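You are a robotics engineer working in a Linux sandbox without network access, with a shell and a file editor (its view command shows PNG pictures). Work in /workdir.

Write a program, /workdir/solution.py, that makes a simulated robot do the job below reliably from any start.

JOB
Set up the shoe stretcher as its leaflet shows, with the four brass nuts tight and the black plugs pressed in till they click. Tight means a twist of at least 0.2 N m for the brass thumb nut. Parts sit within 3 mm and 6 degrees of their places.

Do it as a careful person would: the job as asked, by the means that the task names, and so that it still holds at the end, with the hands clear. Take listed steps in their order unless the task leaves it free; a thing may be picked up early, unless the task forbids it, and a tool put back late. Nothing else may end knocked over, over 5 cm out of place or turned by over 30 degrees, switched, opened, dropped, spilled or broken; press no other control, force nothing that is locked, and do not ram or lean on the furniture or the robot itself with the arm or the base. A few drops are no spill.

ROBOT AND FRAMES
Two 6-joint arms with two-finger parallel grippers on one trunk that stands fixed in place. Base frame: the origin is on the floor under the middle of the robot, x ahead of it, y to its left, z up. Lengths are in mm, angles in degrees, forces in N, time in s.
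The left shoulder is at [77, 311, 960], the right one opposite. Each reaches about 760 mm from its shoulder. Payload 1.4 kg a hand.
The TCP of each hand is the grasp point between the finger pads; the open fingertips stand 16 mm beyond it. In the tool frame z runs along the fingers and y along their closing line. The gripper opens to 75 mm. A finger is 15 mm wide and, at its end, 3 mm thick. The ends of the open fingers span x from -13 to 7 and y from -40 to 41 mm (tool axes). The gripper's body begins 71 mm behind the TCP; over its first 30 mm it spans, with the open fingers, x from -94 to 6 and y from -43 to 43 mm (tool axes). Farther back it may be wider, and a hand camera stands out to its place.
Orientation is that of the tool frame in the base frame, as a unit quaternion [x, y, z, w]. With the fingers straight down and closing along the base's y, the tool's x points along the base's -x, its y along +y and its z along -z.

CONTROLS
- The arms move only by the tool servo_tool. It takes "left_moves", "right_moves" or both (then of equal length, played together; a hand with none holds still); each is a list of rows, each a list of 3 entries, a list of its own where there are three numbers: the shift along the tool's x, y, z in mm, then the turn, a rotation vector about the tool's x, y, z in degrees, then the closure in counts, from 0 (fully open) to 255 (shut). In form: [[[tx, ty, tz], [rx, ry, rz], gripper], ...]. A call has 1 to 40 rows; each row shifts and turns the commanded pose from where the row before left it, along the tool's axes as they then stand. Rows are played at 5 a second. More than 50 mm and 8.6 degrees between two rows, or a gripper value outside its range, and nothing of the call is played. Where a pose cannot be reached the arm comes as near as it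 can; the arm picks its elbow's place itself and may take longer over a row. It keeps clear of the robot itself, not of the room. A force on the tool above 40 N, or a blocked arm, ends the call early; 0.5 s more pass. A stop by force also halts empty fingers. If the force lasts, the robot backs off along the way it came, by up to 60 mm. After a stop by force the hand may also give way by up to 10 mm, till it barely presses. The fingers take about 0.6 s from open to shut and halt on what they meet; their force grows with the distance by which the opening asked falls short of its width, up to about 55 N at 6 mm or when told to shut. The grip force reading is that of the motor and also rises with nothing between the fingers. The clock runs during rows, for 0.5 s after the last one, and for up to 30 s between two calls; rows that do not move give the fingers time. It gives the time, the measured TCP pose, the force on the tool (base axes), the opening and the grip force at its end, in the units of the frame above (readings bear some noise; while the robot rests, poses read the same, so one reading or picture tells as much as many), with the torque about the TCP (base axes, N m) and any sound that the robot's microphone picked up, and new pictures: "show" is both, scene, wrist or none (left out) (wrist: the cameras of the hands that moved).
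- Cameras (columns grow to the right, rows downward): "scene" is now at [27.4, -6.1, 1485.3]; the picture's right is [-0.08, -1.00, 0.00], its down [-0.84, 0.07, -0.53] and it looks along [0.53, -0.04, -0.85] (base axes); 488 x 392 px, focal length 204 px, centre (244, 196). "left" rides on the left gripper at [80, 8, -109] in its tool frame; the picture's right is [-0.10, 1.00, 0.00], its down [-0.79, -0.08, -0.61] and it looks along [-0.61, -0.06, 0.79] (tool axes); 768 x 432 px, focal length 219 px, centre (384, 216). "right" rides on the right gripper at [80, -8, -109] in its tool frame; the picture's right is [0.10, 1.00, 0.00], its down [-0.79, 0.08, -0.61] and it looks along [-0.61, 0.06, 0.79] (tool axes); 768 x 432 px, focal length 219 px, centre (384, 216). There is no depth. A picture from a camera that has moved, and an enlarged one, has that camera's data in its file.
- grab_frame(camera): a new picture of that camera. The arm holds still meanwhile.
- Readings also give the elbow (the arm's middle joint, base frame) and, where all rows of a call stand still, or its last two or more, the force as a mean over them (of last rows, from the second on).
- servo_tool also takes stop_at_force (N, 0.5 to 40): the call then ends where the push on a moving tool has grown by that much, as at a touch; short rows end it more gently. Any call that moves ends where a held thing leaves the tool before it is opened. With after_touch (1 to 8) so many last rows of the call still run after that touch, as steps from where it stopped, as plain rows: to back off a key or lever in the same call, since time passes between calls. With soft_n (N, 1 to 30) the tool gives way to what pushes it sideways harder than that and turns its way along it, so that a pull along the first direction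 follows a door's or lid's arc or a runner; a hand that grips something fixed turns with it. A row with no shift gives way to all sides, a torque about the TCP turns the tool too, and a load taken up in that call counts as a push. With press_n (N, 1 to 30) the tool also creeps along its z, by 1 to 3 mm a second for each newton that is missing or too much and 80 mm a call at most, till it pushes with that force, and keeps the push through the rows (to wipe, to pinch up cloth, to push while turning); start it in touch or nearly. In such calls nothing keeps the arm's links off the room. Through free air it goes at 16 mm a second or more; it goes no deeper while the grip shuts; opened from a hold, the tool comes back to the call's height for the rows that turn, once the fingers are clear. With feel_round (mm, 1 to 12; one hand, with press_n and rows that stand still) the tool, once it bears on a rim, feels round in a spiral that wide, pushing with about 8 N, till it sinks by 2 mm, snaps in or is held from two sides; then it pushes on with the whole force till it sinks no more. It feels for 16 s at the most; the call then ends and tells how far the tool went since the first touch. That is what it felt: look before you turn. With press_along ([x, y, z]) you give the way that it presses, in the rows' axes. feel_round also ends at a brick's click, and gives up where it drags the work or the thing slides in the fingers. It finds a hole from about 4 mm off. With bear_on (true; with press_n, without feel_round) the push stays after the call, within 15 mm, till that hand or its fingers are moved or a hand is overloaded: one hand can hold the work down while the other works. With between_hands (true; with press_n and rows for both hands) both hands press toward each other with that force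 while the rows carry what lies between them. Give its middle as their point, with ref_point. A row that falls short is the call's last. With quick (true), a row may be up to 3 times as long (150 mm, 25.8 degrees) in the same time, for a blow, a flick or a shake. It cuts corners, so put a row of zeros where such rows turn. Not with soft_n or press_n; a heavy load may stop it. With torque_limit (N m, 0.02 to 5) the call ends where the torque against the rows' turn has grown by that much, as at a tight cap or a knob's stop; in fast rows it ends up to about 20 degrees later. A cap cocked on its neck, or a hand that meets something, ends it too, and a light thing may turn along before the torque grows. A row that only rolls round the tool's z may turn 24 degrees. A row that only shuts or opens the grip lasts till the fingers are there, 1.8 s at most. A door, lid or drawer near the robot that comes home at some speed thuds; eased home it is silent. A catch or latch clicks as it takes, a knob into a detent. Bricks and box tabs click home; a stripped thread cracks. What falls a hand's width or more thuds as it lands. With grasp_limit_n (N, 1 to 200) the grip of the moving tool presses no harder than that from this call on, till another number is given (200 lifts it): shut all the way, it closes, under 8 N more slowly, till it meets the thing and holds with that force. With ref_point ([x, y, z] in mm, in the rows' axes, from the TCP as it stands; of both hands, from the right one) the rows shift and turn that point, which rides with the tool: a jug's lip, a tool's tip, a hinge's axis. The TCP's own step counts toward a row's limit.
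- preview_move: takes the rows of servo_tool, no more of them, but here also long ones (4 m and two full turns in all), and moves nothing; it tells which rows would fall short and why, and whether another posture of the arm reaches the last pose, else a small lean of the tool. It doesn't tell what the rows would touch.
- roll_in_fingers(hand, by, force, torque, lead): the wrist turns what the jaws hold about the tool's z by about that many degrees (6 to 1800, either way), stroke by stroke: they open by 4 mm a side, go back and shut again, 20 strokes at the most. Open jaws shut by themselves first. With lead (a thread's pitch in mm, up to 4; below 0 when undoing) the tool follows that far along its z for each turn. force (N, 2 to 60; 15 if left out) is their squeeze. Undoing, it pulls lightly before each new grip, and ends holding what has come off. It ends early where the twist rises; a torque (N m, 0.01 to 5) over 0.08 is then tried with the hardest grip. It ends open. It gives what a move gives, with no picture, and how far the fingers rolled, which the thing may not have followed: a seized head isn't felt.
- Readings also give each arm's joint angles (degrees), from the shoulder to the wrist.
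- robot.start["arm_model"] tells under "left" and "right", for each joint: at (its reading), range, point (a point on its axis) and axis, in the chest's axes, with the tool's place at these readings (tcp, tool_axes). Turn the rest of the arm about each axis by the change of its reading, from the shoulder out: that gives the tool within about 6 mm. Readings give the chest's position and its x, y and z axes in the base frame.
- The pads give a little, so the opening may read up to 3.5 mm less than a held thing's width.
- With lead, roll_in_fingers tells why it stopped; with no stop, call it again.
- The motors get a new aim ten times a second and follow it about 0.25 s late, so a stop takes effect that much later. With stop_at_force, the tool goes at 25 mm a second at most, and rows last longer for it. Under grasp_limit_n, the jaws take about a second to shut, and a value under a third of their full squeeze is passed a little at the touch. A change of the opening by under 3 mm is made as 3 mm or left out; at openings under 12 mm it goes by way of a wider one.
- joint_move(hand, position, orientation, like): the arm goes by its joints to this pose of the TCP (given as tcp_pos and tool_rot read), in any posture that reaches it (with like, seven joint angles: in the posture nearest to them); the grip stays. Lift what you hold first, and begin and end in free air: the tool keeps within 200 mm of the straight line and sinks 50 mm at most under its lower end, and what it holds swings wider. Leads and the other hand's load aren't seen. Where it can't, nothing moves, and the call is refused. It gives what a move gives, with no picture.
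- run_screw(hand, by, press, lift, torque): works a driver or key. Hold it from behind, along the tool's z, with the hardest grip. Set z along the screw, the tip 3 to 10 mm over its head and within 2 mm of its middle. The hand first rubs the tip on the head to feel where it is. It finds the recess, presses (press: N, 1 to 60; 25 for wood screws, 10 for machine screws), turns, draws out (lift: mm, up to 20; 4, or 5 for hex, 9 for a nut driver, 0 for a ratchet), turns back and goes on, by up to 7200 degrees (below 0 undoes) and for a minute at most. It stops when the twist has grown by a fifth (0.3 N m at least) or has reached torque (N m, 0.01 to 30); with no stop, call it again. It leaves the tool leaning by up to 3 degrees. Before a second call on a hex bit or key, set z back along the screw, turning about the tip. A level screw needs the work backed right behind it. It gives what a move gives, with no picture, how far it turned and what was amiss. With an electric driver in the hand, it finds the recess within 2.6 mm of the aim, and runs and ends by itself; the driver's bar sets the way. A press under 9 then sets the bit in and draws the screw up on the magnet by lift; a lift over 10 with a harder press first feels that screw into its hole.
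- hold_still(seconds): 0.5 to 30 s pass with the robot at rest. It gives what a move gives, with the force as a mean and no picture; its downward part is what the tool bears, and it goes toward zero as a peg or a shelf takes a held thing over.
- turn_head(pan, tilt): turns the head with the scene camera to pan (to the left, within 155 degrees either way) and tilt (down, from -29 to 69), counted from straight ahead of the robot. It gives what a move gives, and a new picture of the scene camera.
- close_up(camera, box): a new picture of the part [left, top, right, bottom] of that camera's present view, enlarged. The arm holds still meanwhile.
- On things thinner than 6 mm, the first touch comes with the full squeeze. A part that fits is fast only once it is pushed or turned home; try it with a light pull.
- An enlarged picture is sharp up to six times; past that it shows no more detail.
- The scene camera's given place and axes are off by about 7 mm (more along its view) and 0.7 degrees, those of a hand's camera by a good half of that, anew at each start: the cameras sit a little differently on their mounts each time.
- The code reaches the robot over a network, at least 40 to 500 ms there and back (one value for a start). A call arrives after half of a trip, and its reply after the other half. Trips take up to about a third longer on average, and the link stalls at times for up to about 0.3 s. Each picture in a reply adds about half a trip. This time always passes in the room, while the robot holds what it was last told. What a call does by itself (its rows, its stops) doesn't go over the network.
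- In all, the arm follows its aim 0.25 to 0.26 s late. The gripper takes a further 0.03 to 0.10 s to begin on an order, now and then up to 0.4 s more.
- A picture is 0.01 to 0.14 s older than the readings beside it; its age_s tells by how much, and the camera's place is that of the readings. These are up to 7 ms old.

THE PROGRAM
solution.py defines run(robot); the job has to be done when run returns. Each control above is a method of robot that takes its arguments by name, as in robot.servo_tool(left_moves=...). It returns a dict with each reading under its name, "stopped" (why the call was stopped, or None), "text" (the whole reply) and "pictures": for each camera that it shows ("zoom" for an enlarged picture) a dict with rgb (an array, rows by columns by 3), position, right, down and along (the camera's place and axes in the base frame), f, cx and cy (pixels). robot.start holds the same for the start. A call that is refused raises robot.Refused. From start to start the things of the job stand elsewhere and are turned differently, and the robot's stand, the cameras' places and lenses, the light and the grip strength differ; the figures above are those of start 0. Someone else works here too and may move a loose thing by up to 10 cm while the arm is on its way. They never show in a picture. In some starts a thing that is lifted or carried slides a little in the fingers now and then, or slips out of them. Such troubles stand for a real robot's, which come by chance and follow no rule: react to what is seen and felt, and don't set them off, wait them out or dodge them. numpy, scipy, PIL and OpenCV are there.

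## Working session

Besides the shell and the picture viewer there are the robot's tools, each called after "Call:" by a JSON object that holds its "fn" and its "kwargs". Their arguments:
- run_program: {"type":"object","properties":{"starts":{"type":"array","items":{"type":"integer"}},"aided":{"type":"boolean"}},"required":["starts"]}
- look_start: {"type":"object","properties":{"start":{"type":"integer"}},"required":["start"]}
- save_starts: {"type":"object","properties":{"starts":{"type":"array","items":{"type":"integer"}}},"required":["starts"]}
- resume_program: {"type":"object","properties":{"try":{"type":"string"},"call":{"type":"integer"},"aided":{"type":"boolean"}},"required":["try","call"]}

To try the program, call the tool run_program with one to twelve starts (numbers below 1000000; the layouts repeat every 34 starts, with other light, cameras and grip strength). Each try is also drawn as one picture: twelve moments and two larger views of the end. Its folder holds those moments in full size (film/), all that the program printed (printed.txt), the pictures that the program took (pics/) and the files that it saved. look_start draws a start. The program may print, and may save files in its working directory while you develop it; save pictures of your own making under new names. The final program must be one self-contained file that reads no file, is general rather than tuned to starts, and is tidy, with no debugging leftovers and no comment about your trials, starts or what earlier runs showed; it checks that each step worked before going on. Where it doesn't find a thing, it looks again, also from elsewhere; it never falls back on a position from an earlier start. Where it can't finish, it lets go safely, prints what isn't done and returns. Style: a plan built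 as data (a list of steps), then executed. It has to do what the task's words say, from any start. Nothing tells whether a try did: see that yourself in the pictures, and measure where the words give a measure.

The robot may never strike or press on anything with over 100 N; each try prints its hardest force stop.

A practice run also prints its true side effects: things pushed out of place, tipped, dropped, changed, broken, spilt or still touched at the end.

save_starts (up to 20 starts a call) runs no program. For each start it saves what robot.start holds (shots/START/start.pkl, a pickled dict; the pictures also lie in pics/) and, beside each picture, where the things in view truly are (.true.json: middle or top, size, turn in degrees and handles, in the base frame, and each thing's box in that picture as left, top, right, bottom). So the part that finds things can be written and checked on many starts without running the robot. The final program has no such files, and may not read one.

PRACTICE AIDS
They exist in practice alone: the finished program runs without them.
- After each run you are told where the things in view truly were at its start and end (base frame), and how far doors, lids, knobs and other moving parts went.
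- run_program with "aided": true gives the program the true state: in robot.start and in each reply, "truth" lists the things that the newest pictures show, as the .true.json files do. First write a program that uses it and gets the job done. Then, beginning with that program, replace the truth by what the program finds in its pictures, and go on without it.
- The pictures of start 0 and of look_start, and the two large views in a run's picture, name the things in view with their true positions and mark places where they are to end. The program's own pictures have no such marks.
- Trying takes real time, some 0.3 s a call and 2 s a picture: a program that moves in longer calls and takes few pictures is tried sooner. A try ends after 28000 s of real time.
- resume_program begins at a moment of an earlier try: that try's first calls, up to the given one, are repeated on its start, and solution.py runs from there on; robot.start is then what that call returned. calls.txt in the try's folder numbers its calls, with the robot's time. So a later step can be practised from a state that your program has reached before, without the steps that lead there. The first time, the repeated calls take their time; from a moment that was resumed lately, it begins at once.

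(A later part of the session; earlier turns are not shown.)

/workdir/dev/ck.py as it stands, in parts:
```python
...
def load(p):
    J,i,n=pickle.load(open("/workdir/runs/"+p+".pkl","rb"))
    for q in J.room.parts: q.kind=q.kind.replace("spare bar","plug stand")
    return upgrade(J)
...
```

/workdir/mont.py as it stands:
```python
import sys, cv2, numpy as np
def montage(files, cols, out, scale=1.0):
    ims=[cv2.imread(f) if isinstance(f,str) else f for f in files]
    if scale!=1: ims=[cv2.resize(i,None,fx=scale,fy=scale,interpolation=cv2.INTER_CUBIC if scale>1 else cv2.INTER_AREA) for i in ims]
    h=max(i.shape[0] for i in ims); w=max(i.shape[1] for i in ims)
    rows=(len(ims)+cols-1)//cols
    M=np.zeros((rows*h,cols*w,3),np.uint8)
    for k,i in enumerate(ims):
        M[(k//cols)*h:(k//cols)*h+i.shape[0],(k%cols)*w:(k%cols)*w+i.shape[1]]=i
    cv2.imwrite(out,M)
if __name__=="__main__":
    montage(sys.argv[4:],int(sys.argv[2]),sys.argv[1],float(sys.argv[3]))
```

```bash
cd /workdir; awk '/STEP 11 /{f=1} /STEP 15 /{f=0} f' runs/060_start47/notes.txt | grep -v "rival" | cut -c1-170 | head -150
```

```text
345 STEP 11 fit the outer toe half (right stretcher) True clock 818 cpu 2
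345 CHECKPOINT s11
345 route plug left 5.36 None False
349 loose plug 1.00 1.00 5.48 0.00 [-0.1 -2.  -0.5]
349 route plug left 5.36 None False
351 sink [-0.6  1.3 -0.4] [0. 0. 0.]
352 sink [-0.2 -0.6 -1.7] [-0.4  0.7 -0.2]
354 sink [-0.9 -0.3  0.4] [-0.4  0.5 -0.8]
355 touched 17.30
356 gripped 16.60 18.00
358 held plug 1.00 1.00 [ 0.1  0.2  1.  -0.1  0.   0.2]
358 held plug 1.00 1.00 [-0.3  0.1  1.8 -0.2 -0.3  0.1]
358 fit cost inf
358 set down 0.23 4.83 [-164.  292.   80.]
360 laid [-0.5 -1.9  4.4  0.5 -0.2 -0.1] [ 0.2 -0.8  5.7]
362 route plug left 2.10 None True
365 loose plug 1.00 1.00 5.91 0.00 [-0.7 -2.8 -0.1]
365 route plug left 2.10 None True
367 sink [-1.2 -0.7 -0. ] [0. 0. 0.]
368 sink [-0.1 -0.4 -1.6] [-0.3  0.7 -0. ]
370 sink [0.4 0.  0.4] [-0.4  0.7 -0.6]
371 touched 17.30
372 gripped 16.60 18.00
374 held plug 1.00 1.00 [-1.   0.2  1.2 -0.2  0.7 -0. ]
374 held plug 1.00 1.00 [-1.6  0.2  2.2 -0.2  1.  -0.1]
374 fit cost 1.25
376 plate 0.47 0.14 137.36 [-1.4 -0.1  0.   0.1 -0.1 -0.1]
377 held plug 1.00 1.00 [-0.4  0.   0.6  0.1  0.2 -0.2]
377 held plug 1.00 1.00 [-0.6 -0.   1.1  0.1  0.2 -0.2]
379 peck [ 0.3 -3.3 -0.8] [0. 0.] [0. 0. 0.] [-0.3  0.7 -0.4] [-0.1 -0.1  3.1]
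381 peck [-1.3  2.1 -0.6] [0. 0.] [ 0.2 -1.8  0. ] [-0.1  0.1 -0.1] [-4.7  1.1  4.5]
383 peck [ 0.9  0.5 -2.5] [0. 0.] [-0.3 -1.1  0. ] [-0.2  0.2  0. ] [1.2 1.1 5.2]
385 peck [-0.3  1.7 -4.6] [-0.5 -0.5] [-0.  -0.9  0. ] [ 0.  -0.   0.1] [-5.2  1.8  2.6]
386 in [ 0.8 -0.5  1.2 -0.2  0.1  0.1] [-5.7  1.5  2.6]
389 fitted plug 0.80 0.80 41.22 [-0.  -1.3  0.5  0.3  0.1  0. ]
389 STEP 12 stand a plug in the inner toe half (left stretcher) True clock 922 cpu 5
389 CHECKPOINT s12
391 plate 0.77 0.49 360.34 [-0.2  0.6 -0.4 -0.2  0.1 -0.1]
392 standing 0.94 [-0.6 -0.2  0.1]
394 sink [-1.6  0.  -0.4] [0. 0. 0.]
396 push 8 [-1.4  1.  -3.7] [-0.7  0.5  5.7]
397 push 13 [-4.   1.9 -6.9] [ 3.9 -1.  12. ]
398 push 17 [-6.   2.2 -9.9] [ 4.5 -1.3 16.6]
399    ! servo_tool stopped in row 5 (left hand): the arm was blocked (hand on something outside); the commanded pose is now the measured one
401 push 20 [-2.2  0.2 -2.6] [ 2.3 -1.   1.4]
402    ! servo_tool stopped in row 8 (left hand): the arm was blocked (hand on something outside); the commanded pose is now the measured one
404 push 23 [-4.9  2.3 -4.3] [-0.1  0.3  1.4]
405    ! servo_tool stopped in row 8 (left hand): the arm was blocked (hand on something outside); the commanded pose is now the measured one
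407 push 26 [-18.7   7.6 -14.2] [ 1.5 -0.4  1.6]
409 TROUBLE press the inner plug till it clicks (left stretcher) the plug did not click
412 plate 0.82 0.62 234.14 [-0.7  0.6  0.5 -0.1 -0.  -0.1]
413 standing 0.93 [-0.4 -0.7  0.3]
415 sink [-0.   1.2  0.8] [0. 0. 0.]
417 push 8 [-1.5  0.6 -3.4] [-2.1  1.3  6. ]
418 push 13 [-5.8  0.5 -7.3] [ 3.6 -1.3 12.5]
419 push 17 [-7.7 -0.3 -9.4] [-3.7  3.5 15.2]
420    ! servo_tool stopped in row 5 (left hand): the arm was blocked (hand on something outside); the commanded pose is now the measured one
422 push 20 [-3.9 -0.7 -2.8] [ 1.1 -0.7  2. ]
423    ! servo_tool stopped in row 8 (left hand): the arm was blocked (hand on something outside); the commanded pose is now the measured one
425 push 23 [-3.7  0.1 -2.9] [-5.3  3.1  0.1]
426    ! servo_tool stopped in row 8 (left hand): the arm was blocked (hand on something outside); the commanded pose is now the measured one
428 push 26 [-9.4  0.6 -5.9] [-3.6  1.9  0.4]
430 TROUBLE press the inner plug till it clicks (left stretcher) the plug did not click
433 plate 0.71 0.49 304.90 [-0.9 -1.   0.3  0.1 -0.  -0. ]
434 standing 0.67 [ 0.9  1.6 -0.3]
436 sink [-1.2 -1.4 -2.7] [0. 0. 0.]
438 sink [ 0.8 -0.6  0. ] [-0.9  0.4 -1.5]
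440 push 8 [-1.3  0.5 -3.3] [ 1.9 -0.1  6.3]
441 push 13 [-3.   1.4 -6.2] [ 3.1 -1.  12.2]
442 push 17 [-4.   1.7 -8.2] [ 4.  -1.  16.4]
443    ! servo_tool stopped in row 5 (left hand): the arm was blocked (hand on something outside); the commanded pose is now the measured one
445 push 20 [-0.9 -0.4 -1.7] [ 2.6 -1.4  1.9]
446    ! servo_tool stopped in row 8 (left hand): the arm was blocked (hand on something outside); the commanded pose is now the measured one
448 push 23 [-2.  -0.6 -2.2] [ 0.9 -0.1  1.1]
449    ! servo_tool stopped in row 4 (left hand): the force on the tool passed its limit at 40 N (the readings are from after the stop); the commanded pose is now the mea
451 TROUBLE press the inner plug till it clicks (left stretcher) stopped in row 4 (left hand): the force on the tool passed its limit at 40 N (the readings are from after
454 plate 0.81 0.71 153.56 [-0.9  0.6 -0.3  0.  -0.  -0.1]
455 standing 0.84 [-0.2 -1.4 -0.1]
457 sink [0.5 0.3 0.6] [0. 0. 0.]
459 push 8 [-1.  -1.3 -3. ] [ 1.5 -0.1  6.8]
460 push 13 [-3.1 -2.6 -6.1] [-1.2  1.1 11.9]
461 push 17 [-4.7 -2.7 -8.7] [ 4.  -1.8 17.5]
462 push 20 [ -6.   -3.8 -10.5] [ 2.8 -0.3 20.6]
463    ! servo_tool stopped in row 5 (left hand): the arm was blocked (hand on something outside); the commanded pose is now the measured one
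465 push 23 [-0.3 -0.9 -1. ] [-2.6  3.2 -0.1]
466    ! servo_tool stopped in row 8 (left hand): the arm was blocked (hand on something outside); the commanded pose is now the measured one
468 push 26 [-14.6  -5.6 -13.1] [ 2.8 -2.2  1.9]
470 TROUBLE press the inner plug till it clicks (left stretcher) the plug did not click
473 plate 0.78 0.56 237.40 [ 0.4 -0.9  0.8  0.2  0.  -0. ]
474 standing 0.74 [0.7 0.2 0.8]
476 sink [ 0.1 -0.7  1.2] [0. 0. 0.]
478 push 8 [-3.3  0.7 -4.4] [-2.1  0.9  6.8]
479    + {'heard': 'snap'}
479 push 13 [-17.2   5.5 -18.9] [-0.2  0.4 11.6]
481 STEP 13 press the inner plug till it clicks (left stretcher) True clock 1090 cpu 2
481 CHECKPOINT s13
481 route plug right 5.36 None False
485 loose plug 1.00 1.00 5.39 0.00 [ 1.9  0.8 -0.7]
485 route plug right 5.36 None False
487 sink [ 0.  -0.6 -1. ] [0. 0. 0.]
488 sink [-1.1  0.3  0.1] [-0.  -0.3 -0.6]
489 touched 17.30
490 gripped 16.60 18.00
492 held plug 1.00 1.00 [ 0.5 -0.4 -0.   0.3 -0.  -0.2]
492 held plug 1.00 1.00 [ 0.6 -0.4 -0.2  0.5 -0.1 -0.4]
492 fit cost inf
492 set down 0.23 4.83 [ -96. -178.  120.]
494 laid [-0.  -0.7  3.4  0.3  0.3 -0.3] [ 0.6 -0.4  5.7]
496 route plug right 2.10 None True
499 loose plug 1.00 1.00 5.99 0.00 [ 1.8 -2.4 -0.5]
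499 route plug right 2.10 None True
501 sink [-1.2 -2.2 -1.3] [0. 0. 0.]
502 sink [0.4 0.6 0.8] [-1.4 -0.  -0.7]
503 touched 17.30
504 gripped 16.60 18.00
506 held plug 1.00 1.00 [-0.5 -0.4  0.9  0.5  0.6 -0.2]
506 held plug 1.00 1.00 [-0.9 -0.4  1.5  0.6  0.8  0.1]
506 fit cost 1.25
508 plate 0.43 0.13 123.75 [-1.8 -0.5 -0.2 -0.  -0.1  0.1]
509 held plug 1.00 1.00 [-0.2 -0.   0.3 -0.  -0.   0.1]
509 held plug 0.97 0.97 [-0.5 -0.   0.7 -0.1  0.2  0.2]
511 peck [ 0.7  1.  -0.5] [0. 0.] [0. 0. 0.] [-0.1  0.4  0.2] [-0.9 -1.2  3.7]
513 peck [-0.8 -0.2 -0.7] [ 0.  -0.5] [0.4 0.6 0. ] [-0.   0.1  0. ] [ 0.7 -0.8  4.7]
515 peck [ 1.6  0.3 -0.3] [ 0.5 -0.5] [0.1 0.5 0. ] [ 0.6  0.5 -0. ] [-6.  -2.2  3. ]
517 peck [-0.6 -0.8 -1.1] [0. 0.] [0.6 0.6 0. ] [ 0.3  0.2 -0. ] [-1.  -1.4  3.9]
519 peck [-0.4 -0.8 -1.1] [-0.5  0.5] [0.4 0.3 0. ] [-0.   0.1  0. ] [-2.  -2.1  4.8]
521 plate 0.36 0.11 105.41 [ 0.5  0.2  0.5 -0.1  0.   0.1]
522 held plug 1.00 1.00 [-0.1 -0.   0.3 -0.   0.1  0.1]
522 held plug 1.00 1.00 [-0.3 -0.   0.5 -0.   0.1  0.1]
524 peck [-0.  -0.8 -0.7] [-0.5  1. ] [0.3 0.1 0. ] [-0.1  0.1 -0. ] [-0.7 -1.9  4.8]
526 peck [-1.1 -0.3 -1.1] [ 1. -1.] [ 0.3 -0.1  0. ] [ 0. -0. -0.] [-1.2 -1.9  4.8]
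528 peck [-0.4 -1.6 -1. ] [-0.5  1.5] [-0.1 -0.2  0. ] [-0.   0.  -0.1] [-3.9 -3.   5.1]
530 peck [ 2.6  1.2 -0.5] [-0.5  2. ] [-0.2 -0.7  0. ] [0.7 0.6 0.1] [ 1.1 -0.6  3.6]
532 peck [ 0.   0.6 -0.6] [-0.5  1.5] [ 0.6 -0.4  0. ] [0.6 0.4 0. ] [-0.7 -1.1  3.6]
534 plate 0.38 0.09 113.06 [ 0.3  0.7  0.4 -0.1 -0.   0.2]
535 held plug 0.99 0.99 [-0.1 -0.   0.1 -0.  -0.   0.1]
535 held plug 0.99 0.99 [-0.1 -0.   0.3 -0.  -0.1  0.1]
537 peck [ 1.1  1.  -0.8] [ 1. -1.] [ 0.6 -0.2  0. ] [ 0.4  0.4 -0. ] [-0.1 -0.2  3.6]
539 peck [-0.6  0.4 -0.9] [ 1.  -1.5] [0.9 0.1 0. ] [ 0.3  0.3 -0.1] [-3.  -1.   4.1]
541 peck [ 1.7 -0.3 -0.3] [-2.  1.] [0.8 0.2 0. ] [0.6 0.5 0.1] [ 1.1 -0.   3.1]
543 peck [-0.3 -0.4 -0.4] [-2.5  0.5] [1.3 0.1 0. ] [ 0.3  0.3 -0. ] [-1.2 -1.8  4.2]
545 peck [-1.1  1.3 -0.6] [ 1.  -2.5] [1.2 0.  0. ] [0.3 0.2 0.1] [-7.3 -1.9  3. ]
547 plate 0.34 0.09 100.43 [ 0.3  0.9  0.3 -0.1  0.   0.2]
548 held plug 0.99 0.99 [-0.  0.  0. -0.  0.  0.]
548 held plug 0.99 0.99 [-0.1 -0.   0.1 -0.   0.3  0.1]
550 peck [-1.3  0.2 -1.6] [ 1.5 -2.5] [0.8 0.4 0. ] [-0.1  0.2  0. ] [ 1.2 -0.8  4.7]
552 peck [ 0.7  0.5 -0.4] [-2.  2.] [0.4 0.5 0. ] [0.7 0.6 0.1] [ 1.4 -0.6  3.5]
554 peck [ 0.9  0.1 -0.5] [1.5 1.5] [0.7 0.6 0. ] [ 0.5  0.4 -0.1] [0.5 0.1 3.5]
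556 peck [-0.6  0.5 -0.7] [-2. -2.] [0.9 0.7 0. ] [0.7 0.7 0.1] [-0.9 -0.6  3.4]
558 peck [ 0.2  1.1 -0.3] [ 2. -2.] [0.8 0.8 0. ] [0.5 0.5 0.1] [-7.5 -1.9  3.2]
```

```bash
cd /workdir; cat dev/mont.py; ls runs/060_start33/ov | sed -n '/082[0-9]/,/085/p' | head -20; python3 - <<'EOF'
import cv2,numpy as np
fs=["0823","0830","0833","0838","0841"]
ims=[cv2.imread(f"/workdir/runs/060_start33/ov/{f}.jpg") for f in fs]
ims.append(np.zeros_like(ims[0]))
cv2.imwrite("/workdir/v/m.png",np.vstack([np.hstack(ims[i:i+2]) for i in (0,2,4)]))
EOF
```

```text
0823.jpg
0830.jpg
0832.jpg
0833.jpg
0838.jpg
0841.jpg
0861.jpg
0876.jpg
0918.jpg
0929.jpg
0932.jpg
0933.jpg
0951.jpg
0968.jpg
1005.jpg
1016.jpg
1018.jpg
1019.jpg
1038.jpg
1054.jpgcat: dev/mont.py: No such file or directory
```

View /workdir/v/m.png

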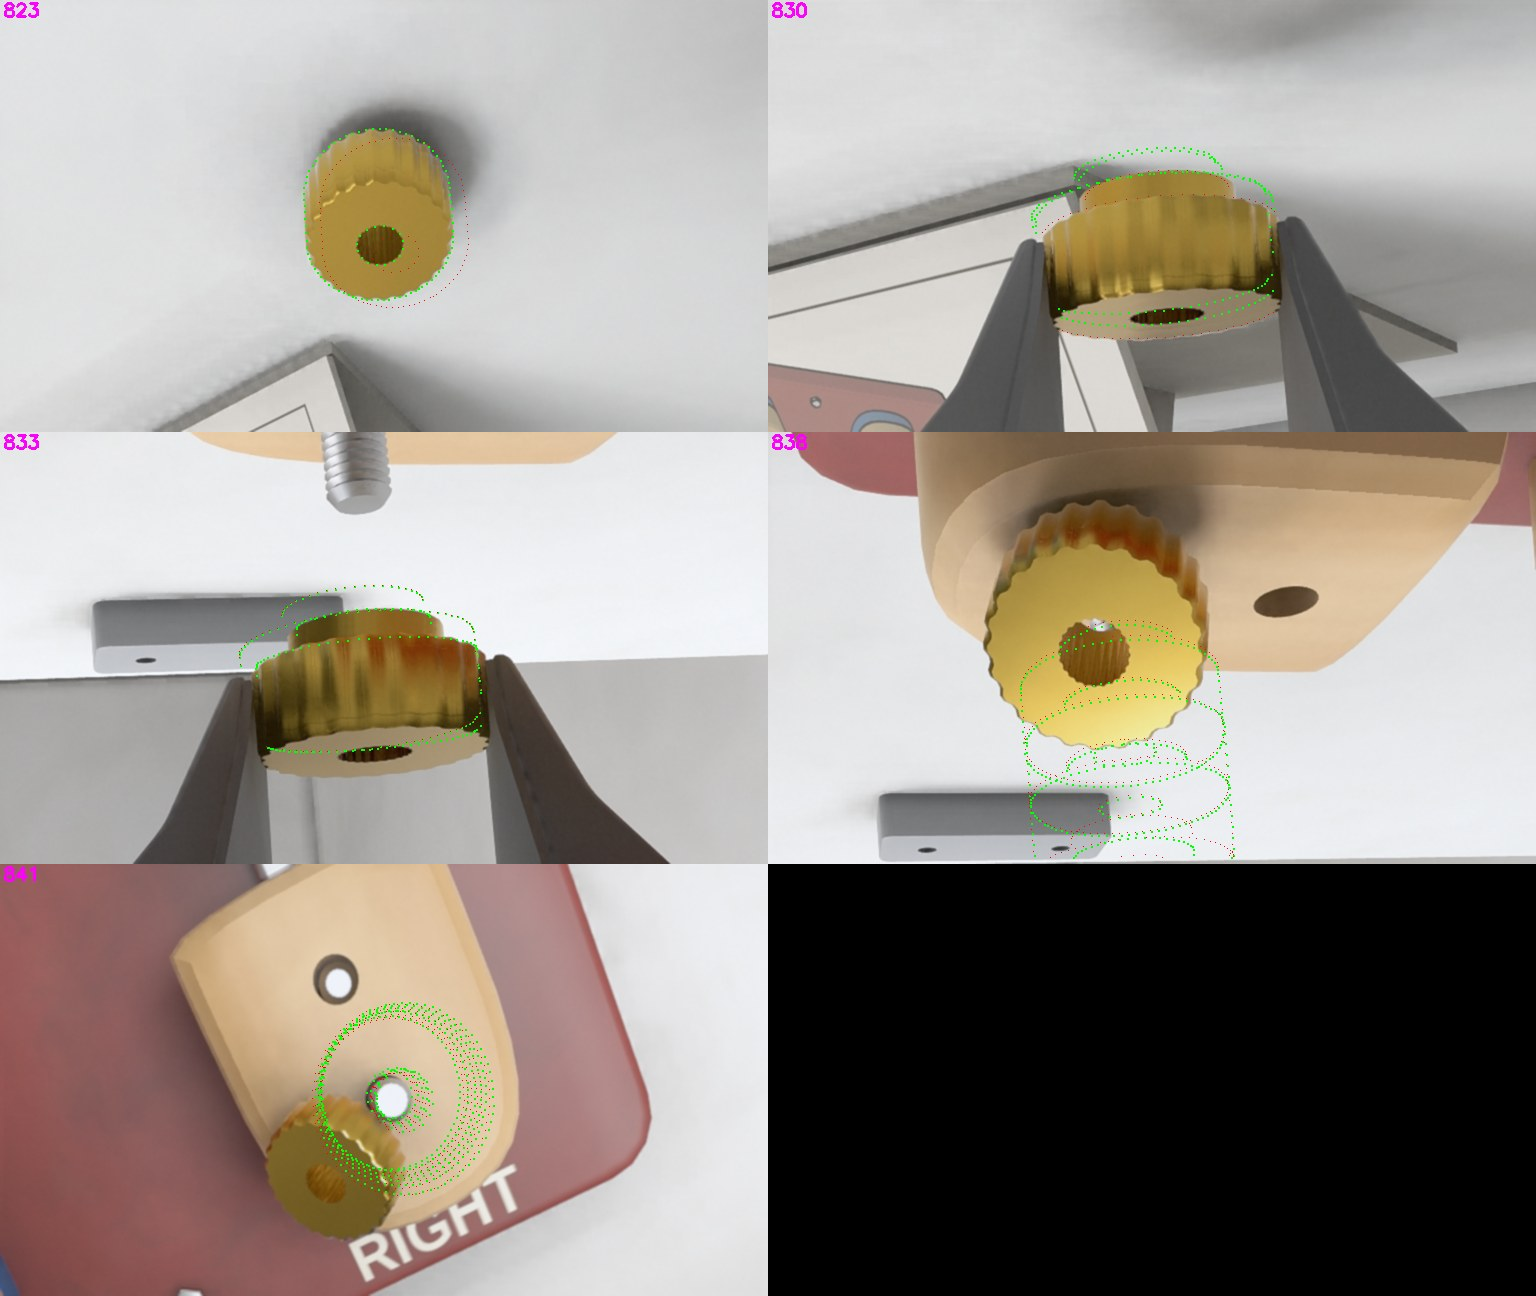

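```bash
cd /workdir/dev; cat > t31.py <<'EOF'
import glob,re,numpy as np,collections
np.set_printoptions(precision=1,suppress=True)
S=collections.defaultdict(list)
for f in sorted(glob.glob("/workdir/runs/0[56]*/notes.txt")):
    if int(f.split("/")[3][:3])<53: continue
    L=[l for l in open(f) if re.match(r"\d+ held ",l)]
    for a,b in zip(L[::2],L[1::2]):
        r=[]
        for l in (a,b):
            m=re.match(r"(\d+) held (.*?) (\d\.\d\d) (\d\.\d\d) \[(.*)\]",l); r.append((float(m[3]),np.array(m[5].split(),float)))
        k=0 if r[0][0]>r[1][0]-.06 else 1
        S[m[2].replace("left ","").replace("right ","")].append((f.split("/")[3],m[1],k,r[0][0],r[1][0],r[k][1]))
for kind,v in S.items():
    sh=np.array([x[3+x[2]] for x in v]); d=np.array([x[5] for x in v])
    print(kind,len(v),"wide",sum(x[2] for x in v),"share pct",np.percentile(sh,[1,5,25,50]).round(2).tolist(),"sd",d.std(0))
    for x in v:
        if x[2] or x[3+x[2]]<.7 and kind!="wedge" or np.linalg.norm(x[5][:3])>4: print("    ",*x)
EOF
python3 t31.py | cut -c1-150
```

```text
heel riser 185 wide 5 share pct [0.86, 0.92, 0.98, 0.99] sd [0.8 0.6 0.7 0.4 0.2 1.4]
     053_start3 59 1 0.93 1.0 [-0.2  0.1  0.1  0.3  0.5  0.1]
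     053_start5 115 1 0.84 0.99 [ 0.   0.1 -0.1  0.2  0.   0.1]
     053_start7 61 1 0.94 1.0 [-0.1 -0.   0.2  0.  -0.2  0. ]
     053_start8 151 1 0.72 0.99 [ 0.3 -0.1 -0.3  0.1  0.1 -0. ]
     055_start14 80 1 0.24 0.98 [ -6.2   7.6  -2.4   3.   -0.2 -14.4]
     060_start3 92 0 1.0 1.0 [-4.3 -1.3 -1.8 -1.5 -0.4  7.2]
wedge 159 wide 9 share pct [0.27, 0.49, 0.78, 0.93] sd [0.8 0.2 0.9 0.5 0.9 0.9]
     053_start0 209 1 0.87 1.0 [ 0.2 -0.  -0.2  0.  -0.1  0.2]
     053_start11 109 1 0.73 1.0 [ 0.   0.  -0.   0.2  0.   0.1]
     053_start12 157 1 0.55 0.95 [ 0.7  0.   0.2  0.5 -0.1  0.7]
     053_start3 137 1 0.26 0.59 [-0.   0.  -0.5  0.4  0.9  0.1]
     053_start3 150 1 0.59 0.82 [ 0.1  0.  -0.6  0.2  0.7  0.2]
     053_start5 166 1 0.84 0.91 [-0.2  0.1 -0.2 -0.1  0.3 -0.7]
     053_start6 105 1 0.87 0.98 [-0.2 -0.2  0.1 -0.5  0.1 -0.3]
     054_start0 208 1 0.83 0.96 [ 2.  -0.3  0.8 -0.4  3.7 -1. ]
     060_start1 153 1 0.35 0.49 [ 5.5  0.  -7.9  0.1  6.8  2.1]
inner toe 135 wide 2 share pct [0.81, 0.85, 0.92, 0.95] sd [0.7 0.2 0.7 0.9 1.1 0.4]
     053_start8 263 1 0.79 0.98 [ 0.3 -0.1  1.7  1.1 -0.4 -0.1]
     055_start7 224 1 0.49 0.91 [  1.7  -0.1   1.4   0.1 -10.5  -1.5]
outer toe 137 wide 7 share pct [0.66, 0.85, 0.91, 0.96] sd [0.6 0.5 0.6 0.5 1.5 1. ]
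     053_start0 307 1 0.89 0.96 [-0.1 -0.5  1.8  0.2 -0.  -0.3]
     053_start11 338 1 0.86 0.97 [-0.5 -0.5  0.8 -0.2 -0.   0.3]
     053_start12 648 0 0.59 0.55 [  3.9  -3.9   3.1  -3.7  -7.3 -10.9]
     053_start12 665 0 0.59 0.64 [-2.1 -0.6 -1.  -3.8 13.4 -0.1]
     053_start15 242 1 0.91 0.99 [ 0.2 -0.5 -0.5 -0.2 -0.2  0.8]
     053_start3 294 1 0.9 1.0 [-0.  -0.5 -0.2 -0.  -0.1 -0.3]
     053_start6 261 1 0.91 0.99 [-0.7 -0.6  0.8  0.3 -0.2 -0.1]
     053_start8 291 1 0.9 0.99 [ 0.4  0.5 -1.8  0.1 -0.5 -0.1]
     053_start8 322 1 0.89 0.97 [-1.1 -0.6  1.2 -0.  -0.3 -0.3]
plug 380 wide 11 share pct [0.86, 0.94, 1.0, 1.0] sd [0.9 0.2 0.7 0.3 1.  0.5]
     053_start0 340 1 0.93 1.0 [ 0.2  0.   0.3  0.   0.6 -0.1]
     053_start0 484 1 0.69 1.0 [-0.3  0.   1.3 -0.   0.7  0.1]
     053_start15 266 1 0.93 1.0 [-0.9 -0.   0.4 -0.1  0.3  0.2]
     053_start2 283 1 0.91 1.0 [ 0.7 -0.1  0.8  0.1 -0.1  0.1]
     053_start3 323 1 0.92 1.0 [0.2 0.  0.4 0.  1.  0.1]
     053_start6 289 1 0.91 1.0 [-1.8 -0.2  0.6  0.3  0.4 -0.2]
     053_start6 483 0 0.98 1.0 [ 4.7  0.7  2.6 -1.  -6.9 -6.1]
     053_start7 311 1 0.92 1.0 [-1.8  0.1  1.  -0.1  0.4  0.1]
     053_start8 357 1 0.87 1.0 [-1.1  0.   0.7 -0.   0.1  0. ]
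     056_start20 334 0 1.0 1.0 [ 4.2  0.   3.  -0.   1.3 -0.2]
     056_start26 490 1 0.8 1.0 [ -0.6   0.4   4.    1.  -13.5   1. ]
     056_start26 550 1 0.08 0.49 [ 4.9 -1.   1.1  1.5  5.5 -3.9]
     056_start27 326 0 1.0 1.0 [ 3.3  0.1  2.4 -0.1  0.6  0.2]
     060_start25 290 0 0.57 0.58 [-0.   0.   0.1 -0.   0.1 -0. ]
     060_start27 484 0 1.0 1.0 [-4.4  0.  -1.2 -0.3 -2.5 -0. ]
     060_start47 787 1 0.82 0.91 [-0.7 -0.6  4.1  1.9 -3.8  2.1]
     060_start59 263 0 0.59 0.51 [ 0.4  0.   0.3 -0.   0.4 -0. ]
instep block 150 wide 22 share pct [0.61, 0.65, 0.82, 0.95] sd [0.8 0.3 1.5 0.6 1.3 0.6]
     053_start0 540 1 0.72 0.98 [ 0.8  0.   0.5  0.2 -0.9  0.1]
     053_start15 513 1 0.84 1.0 [ 1.1 -0.1  0.8 -0.1 -0.4 -0.1]
     053_start2 505 1 0.69 0.96 [ 0.5 -0.3 -1.3  0.1  1.5  0.1]
     053_start3 587 1 0.85 1.0 [ 0.3  0.  -0.6 -0.2 -0.2 -0.1]
     053_start5 492 1 0.65 0.98 [-0.8  0.4 -0.5 -0.2 -0.6  0.3]
     053_start6 516 1 0.67 0.77 [-0.3 -0.   0.4  0.5  0.1  0. ]
     053_start6 534 0 0.64 0.68 [-0.8  0.  -0.2  0.8 -0.2 -0. ]
     053_start7 603 1 0.92 1.0 [ 0.3 -0.2  0.1 -0.2 -0.2  0.4]
     053_start8 695 1 0.53 0.94 [ 0.  -0.4 -0.1 -0.7 -0.6 -0.3]
     055_start13 553 1 0.62 0.71 [-0.6  1.   2.4 -1.4  3.4 -0.9]
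     055_start19 587 0 0.66 0.67 [-0.8  0.1 -0.5  0.1 -0.8 -0.1]
     055_start7 669 0 0.65 0.66 [-1.1  0.2  0.2 -0.3  1.5  0.3]
     056_start22 559 1 0.68 0.76 [-0.7 -0.4  0.1 -4.4 -5.1 -3.7]
     056_start23 508 1 0.6 0.66 [ 2.3  0.3 -3.8  0.3 -2.3  0.3]
     056_start23 511 0 0.66 0.63 [-0.2 -0.2  0.3  0.1 -0.4 -0.2]
     056_start23 548 1 0.77 0.85 [-0.6 -0.4  2.3  0.9  1.9  0.5]
     056_start24 752 1 0.64 0.79 [-0.3  0.6 -3.2 -0.5 -3.7  0.1]
     057_start28 474 0 0.68 0.7 [-0.3  0.1 -2.3 -0.1 -3.3 -0.8]
     057_start29 604 1 0.68 0.83 [ 5.2  0.3 -8.3 -0.2 -4.2 -1.5]
     057_start29 620 0 0.67 0.64 [-0.4 -0.1  0.5  0.2 -0.2 -0.4]
     057_start29 633 0 0.64 0.65 [ 0.1  0.1 -0.   0.  -0.2  0.4]
     057_start32 586 1 0.59 0.65 [ 0.   0.4 -2.5  3.7 -5.3  3.8]
     060_start25 579 1 0.57 0.63 [ 2.6 -0.5 -5.4  1.  -2.5  0.7]
     060_start25 582 1 0.53 0.61 [-2.5  0.6  4.7 -0.7 -1.4 -0.1]
     060_start27 558 0 0.52 0.53 [ 0.  -0.1 -1.2  0.4 -1.7 -0.4]
     060_start31 502 1 0.57 0.67 [-0.5  0.2  0.5 -0.4 -1.1 -0.1]
     060_start31 533 1 0.53 0.85 [ 0.9  0.5 -2.7  1.6 -3.4  1. ]
     060_start47 868 1 0.61 0.82 [ 1.5 -0.2 -4.7  0.9 -5.7 -0.5]
     060_start47 871 0 0.62 0.65 [-0.2  0.2  0.9 -0.4  4.  -0.2]
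     060_start59 676 1 0.58 0.76 [ 1.6 -1.  -7.1 -0.1 -5.  -0.1]
     060_start59 679 1 0.55 0.67 [-2.4  0.6  5.5 -0.2  1.3  0.3]
heel block 124 wide 6 share pct [0.77, 0.85, 0.9, 0.97] sd [0.4 0.2 1.6 0.4 0.4 0.3]
     053_start0 563 1 0.87 1.0 [ 0.1  0.   0.4 -0.3 -0.2  0. ]
     053_start0 586 1 0.89 1.0 [ 0.5 -0.1 -0.2 -0.  -0.4  0.2]
     053_start15 558 1 0.9 1.0 [ 0.6 -0.1 -0.4 -0.1 -0.5  0.4]
     053_start3 630 1 0.88 0.99 [ 0.7  0.2 -0.3  0.4 -0.7 -0.2]
     053_start8 743 1 0.9 1.0 [-0.2 -0.2  0.4 -0.  -0.5  0.2]
     060_start33 532 1 0.14 1.0 [  0.7  -0.1 -16.8   0.4  -1.2  -0.8]
nut 240 wide 9 share pct [0.54, 0.87, 0.99, 1.0] sd [1.  0.2 0.9 0.3 1.3 0.6]
     053_start0 608 1 0.87 1.0 [ 0.   0.1  0.   0.1  0.1 -0.1]
     053_start15 580 1 0.88 1.0 [-0.2  0.3  0.6 -0.1  0.3  0.4]
     053_start7 952 1 0.92 1.0 [ 0.7  0.1 -0.4  0.3  0.4  0.2]
     055_start13 999 1 0.25 1.0 [ 4.6  0.1  2.2 -0.3  0.4 -0.2]
     055_start3 753 0 0.44 0.45 [ 0.4 -0.1 -0.  -0.  -1.2 -0.3]
     056_start21 896 1 0.89 0.96 [ 2.  -0.1 -4.6 -2.2  4.   1.9]
     056_start23 702 1 0.25 1.0 [4.3 0.7 2.7 0.8 0.5 4.6]
     057_start28 563 1 0.56 0.68 [  7.8  -0.4  -1.6   1.7 -16.5  -2.4]
     057_start28 576 0 0.68 0.6 [ 0.3  0.1 -0.4  0.2 -0.  -0.3]
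     057_start28 589 0 0.69 0.58 [ 0.3  0.1 -0.2 -0.2 -0.4  0. ]
     057_start28 602 0 0.65 0.56 [ 0.1  0.  -0.2  0.   0.4 -0.1]
     057_start28 628 0 0.65 0.57 [ 0.2  0.1 -0.4 -0.3  0.1  0. ]
     060_start27 803 0 1.0 0.97 [ 3.5  0.1  2.2  0.1  0.9 -0.8]
     060_start3 777 0 0.48 0.48 [ 0.7 -0.1 -0.   0.  -2.1 -0.1]
     060_start31 850 0 0.31 0.28 [ 0.8 -0.4  0.3  0.6 -0.5 -0.2]
     060_start33 830 1 0.57 0.64 [-0.7  0.5 -3.6 -1.6 -1.8  0.4]
     060_start33 833 1 0.64 0.87 [ 8.1 -0.3 -7.2  1.  -4.6 -1. ]
```

```bash
cd /workdir; cat > dev/ovs.py <<'EOF'
import cv2,numpy as np,sys
ims=[cv2.imread(f"/workdir/runs/{a.split('@')[0].replace('_','_start')}/ov/{int(a.split('@')[1]):04d}.jpg") for a in sys.argv[1:]]
ims=[cv2.putText(cv2.resize(i,(512,288),interpolation=cv2.INTER_AREA),a,(60,16),0,.5,(255,0,255),1) for i,a in zip(ims,sys.argv[1:])]
while len(ims)%3: ims.append(0*ims[0])
cv2.imwrite("/workdir/v/m.png",np.vstack([np.hstack(ims[i:i+3]) for i in range(0,len(ims),3)]))
EOF
python3 dev/ovs.py 055_3@753 057_28@563 057_28@576 060_3@777 060_31@850 056_21@896 057_29@604 060_59@676 060_25@579 060_47@868 060_27@558 057_32@586
```

```text
(no output)
```

View /workdir/v/m.png

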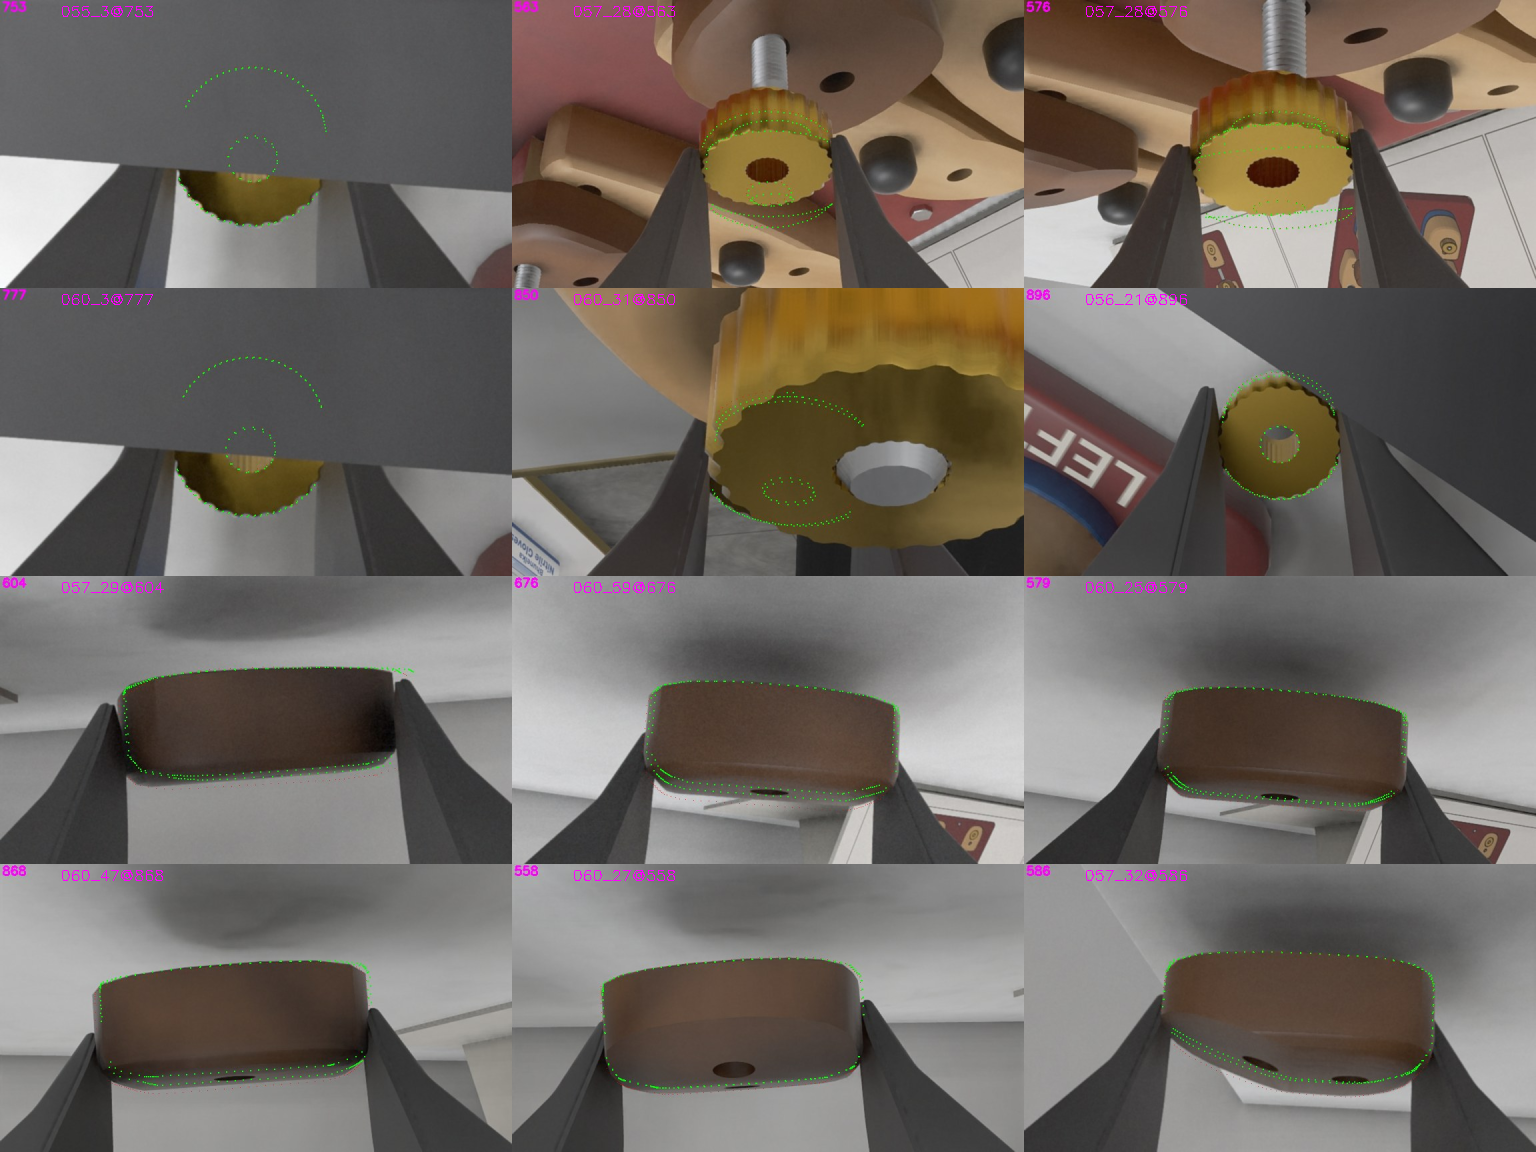

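```bash
cd /workdir; ls runs/060_start33/pics | sed -n '1,12p;600,606p'; cat runs/060_start33/pics/$(ls runs/060_start33/pics | grep json | sed -n 100p); sed -n 1,5p runs/060_start33/calls.txt | cut -c1-200; python3 - <<'EOF'
import pickle
L=pickle.load(open("/workdir/runs/060_start33/log.pkl","rb"))
print(len(L)); 
for l in L[829:833]: print({k:(v if k not in("text","kw","cmd","q") else "..") for k,v in l.items()})
print(sum(l["call"] in("grab_frame","close_up","turn_head") for l in L))
EOF
ls runs/060_start33/pics/*.png | wc -l; df -h /workdir /tmp | tail -2; du -sh runs
```

```text
000_left.json
000_left.png
000_right.json
000_right.png
000_scene.json
000_scene.png
004_scene.json
004_scene.png
005_scene.json
005_scene.png
006_zoom.json
006_zoom.png
314_zoom.png
318_right.json
318_right.png
319_zoom.json
319_zoom.png
331_zoom.json
331_zoom.png
{"position": [24.6, 2.4, 1482.4], "right": [0.0347, -0.9994, 0.0], "down": [-0.8662, -0.0301, -0.4988], "along": [0.4985, 0.0173, -0.8667], "f": 1124.7, "cx": 15.3, "cy": 180.9, "age_s": 0.038}1 4.8 s servo_tool
2 8.0 s servo_tool
3 9.2 s turn_head
4 9.4 s grab_frame
5 9.5 s close_up
1297
{'stopped': None, 'text': '..', '6.00 times; it has an f, cx and cy of its own': '', 'n': 830, 'call': 'close_up', 'kw': '..', 'cmd': '..', 'q': '..'}
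{'stopped': None, 'text': '..', 'clock': 2108.8, 'left_tcp_pos': [306.3, -181.0, 868.5], 'left_tool_rot': [0.555, 0.726, -0.227, 0.338], 'left_force': [-2.2, 7.3, 0.0], 'left_mean force': [-3.26, 6.72, -0.13], 'left_ft_torque': [-0.08, -0.08, -0.11], 'left_finger_gap': 25.7, 'left_finger_force': 47.7, 'left_joint angles': [61.5, 34.2, 0.0, 97.0, 1.2, 82.8, -10.1], 'left_elbow': [139.9, 152.0, 1178.0], 'right_tcp_pos': [168.8, -493.0, 1017.3], 'right_tool_rot': [0.499, 0.862, -0.053, 0.075], 'right_force': [0.8, -1.0, -1.3], 'right_mean force': [0.5, -0.62, -1.47], 'right_ft_torque': [-0.11, 0.0, 0.04], 'right_finger_gap': 41.3, 'right_finger_force': 0.1, 'right_joint angles': [-60.0, -10.3, 0.0, 104.5, 75.3, 90.9, 0.1], 'right_elbow': [46.1, -276.2, 1220.1], "left joints allow a turn about the tool's z of": [110.0, -130.0], 'chest position': [0.0, 0.0, 959.9], 'chest axes': [[1.0, 0.0, 0.0], [0.0, 1.0, 0.0], [0.0, 0.0, 1.0]], 'head pan, tilt': [2.0, 60.1], 'n': 831, 'call': 'servo_tool', 'kw': '..', 'cmd': '..', 'q': '..'}
{'stopped': None, 'text': '..', 'taken': '', 'n': 832, 'call': 'grab_frame', 'kw': '..', 'cmd': '..', 'q': '..'}
{'stopped': None, 'text': '..', '6.00 times; it has an f, cx and cy of its own': '', 'n': 833, 'call': 'close_up', 'kw': '..', 'cmd': '..', 'q': '..'}
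443
446
/dev/vda        252G   25G   57G  30% /
/dev/vda        252G   25G   57G  30% /
23G	runs
```

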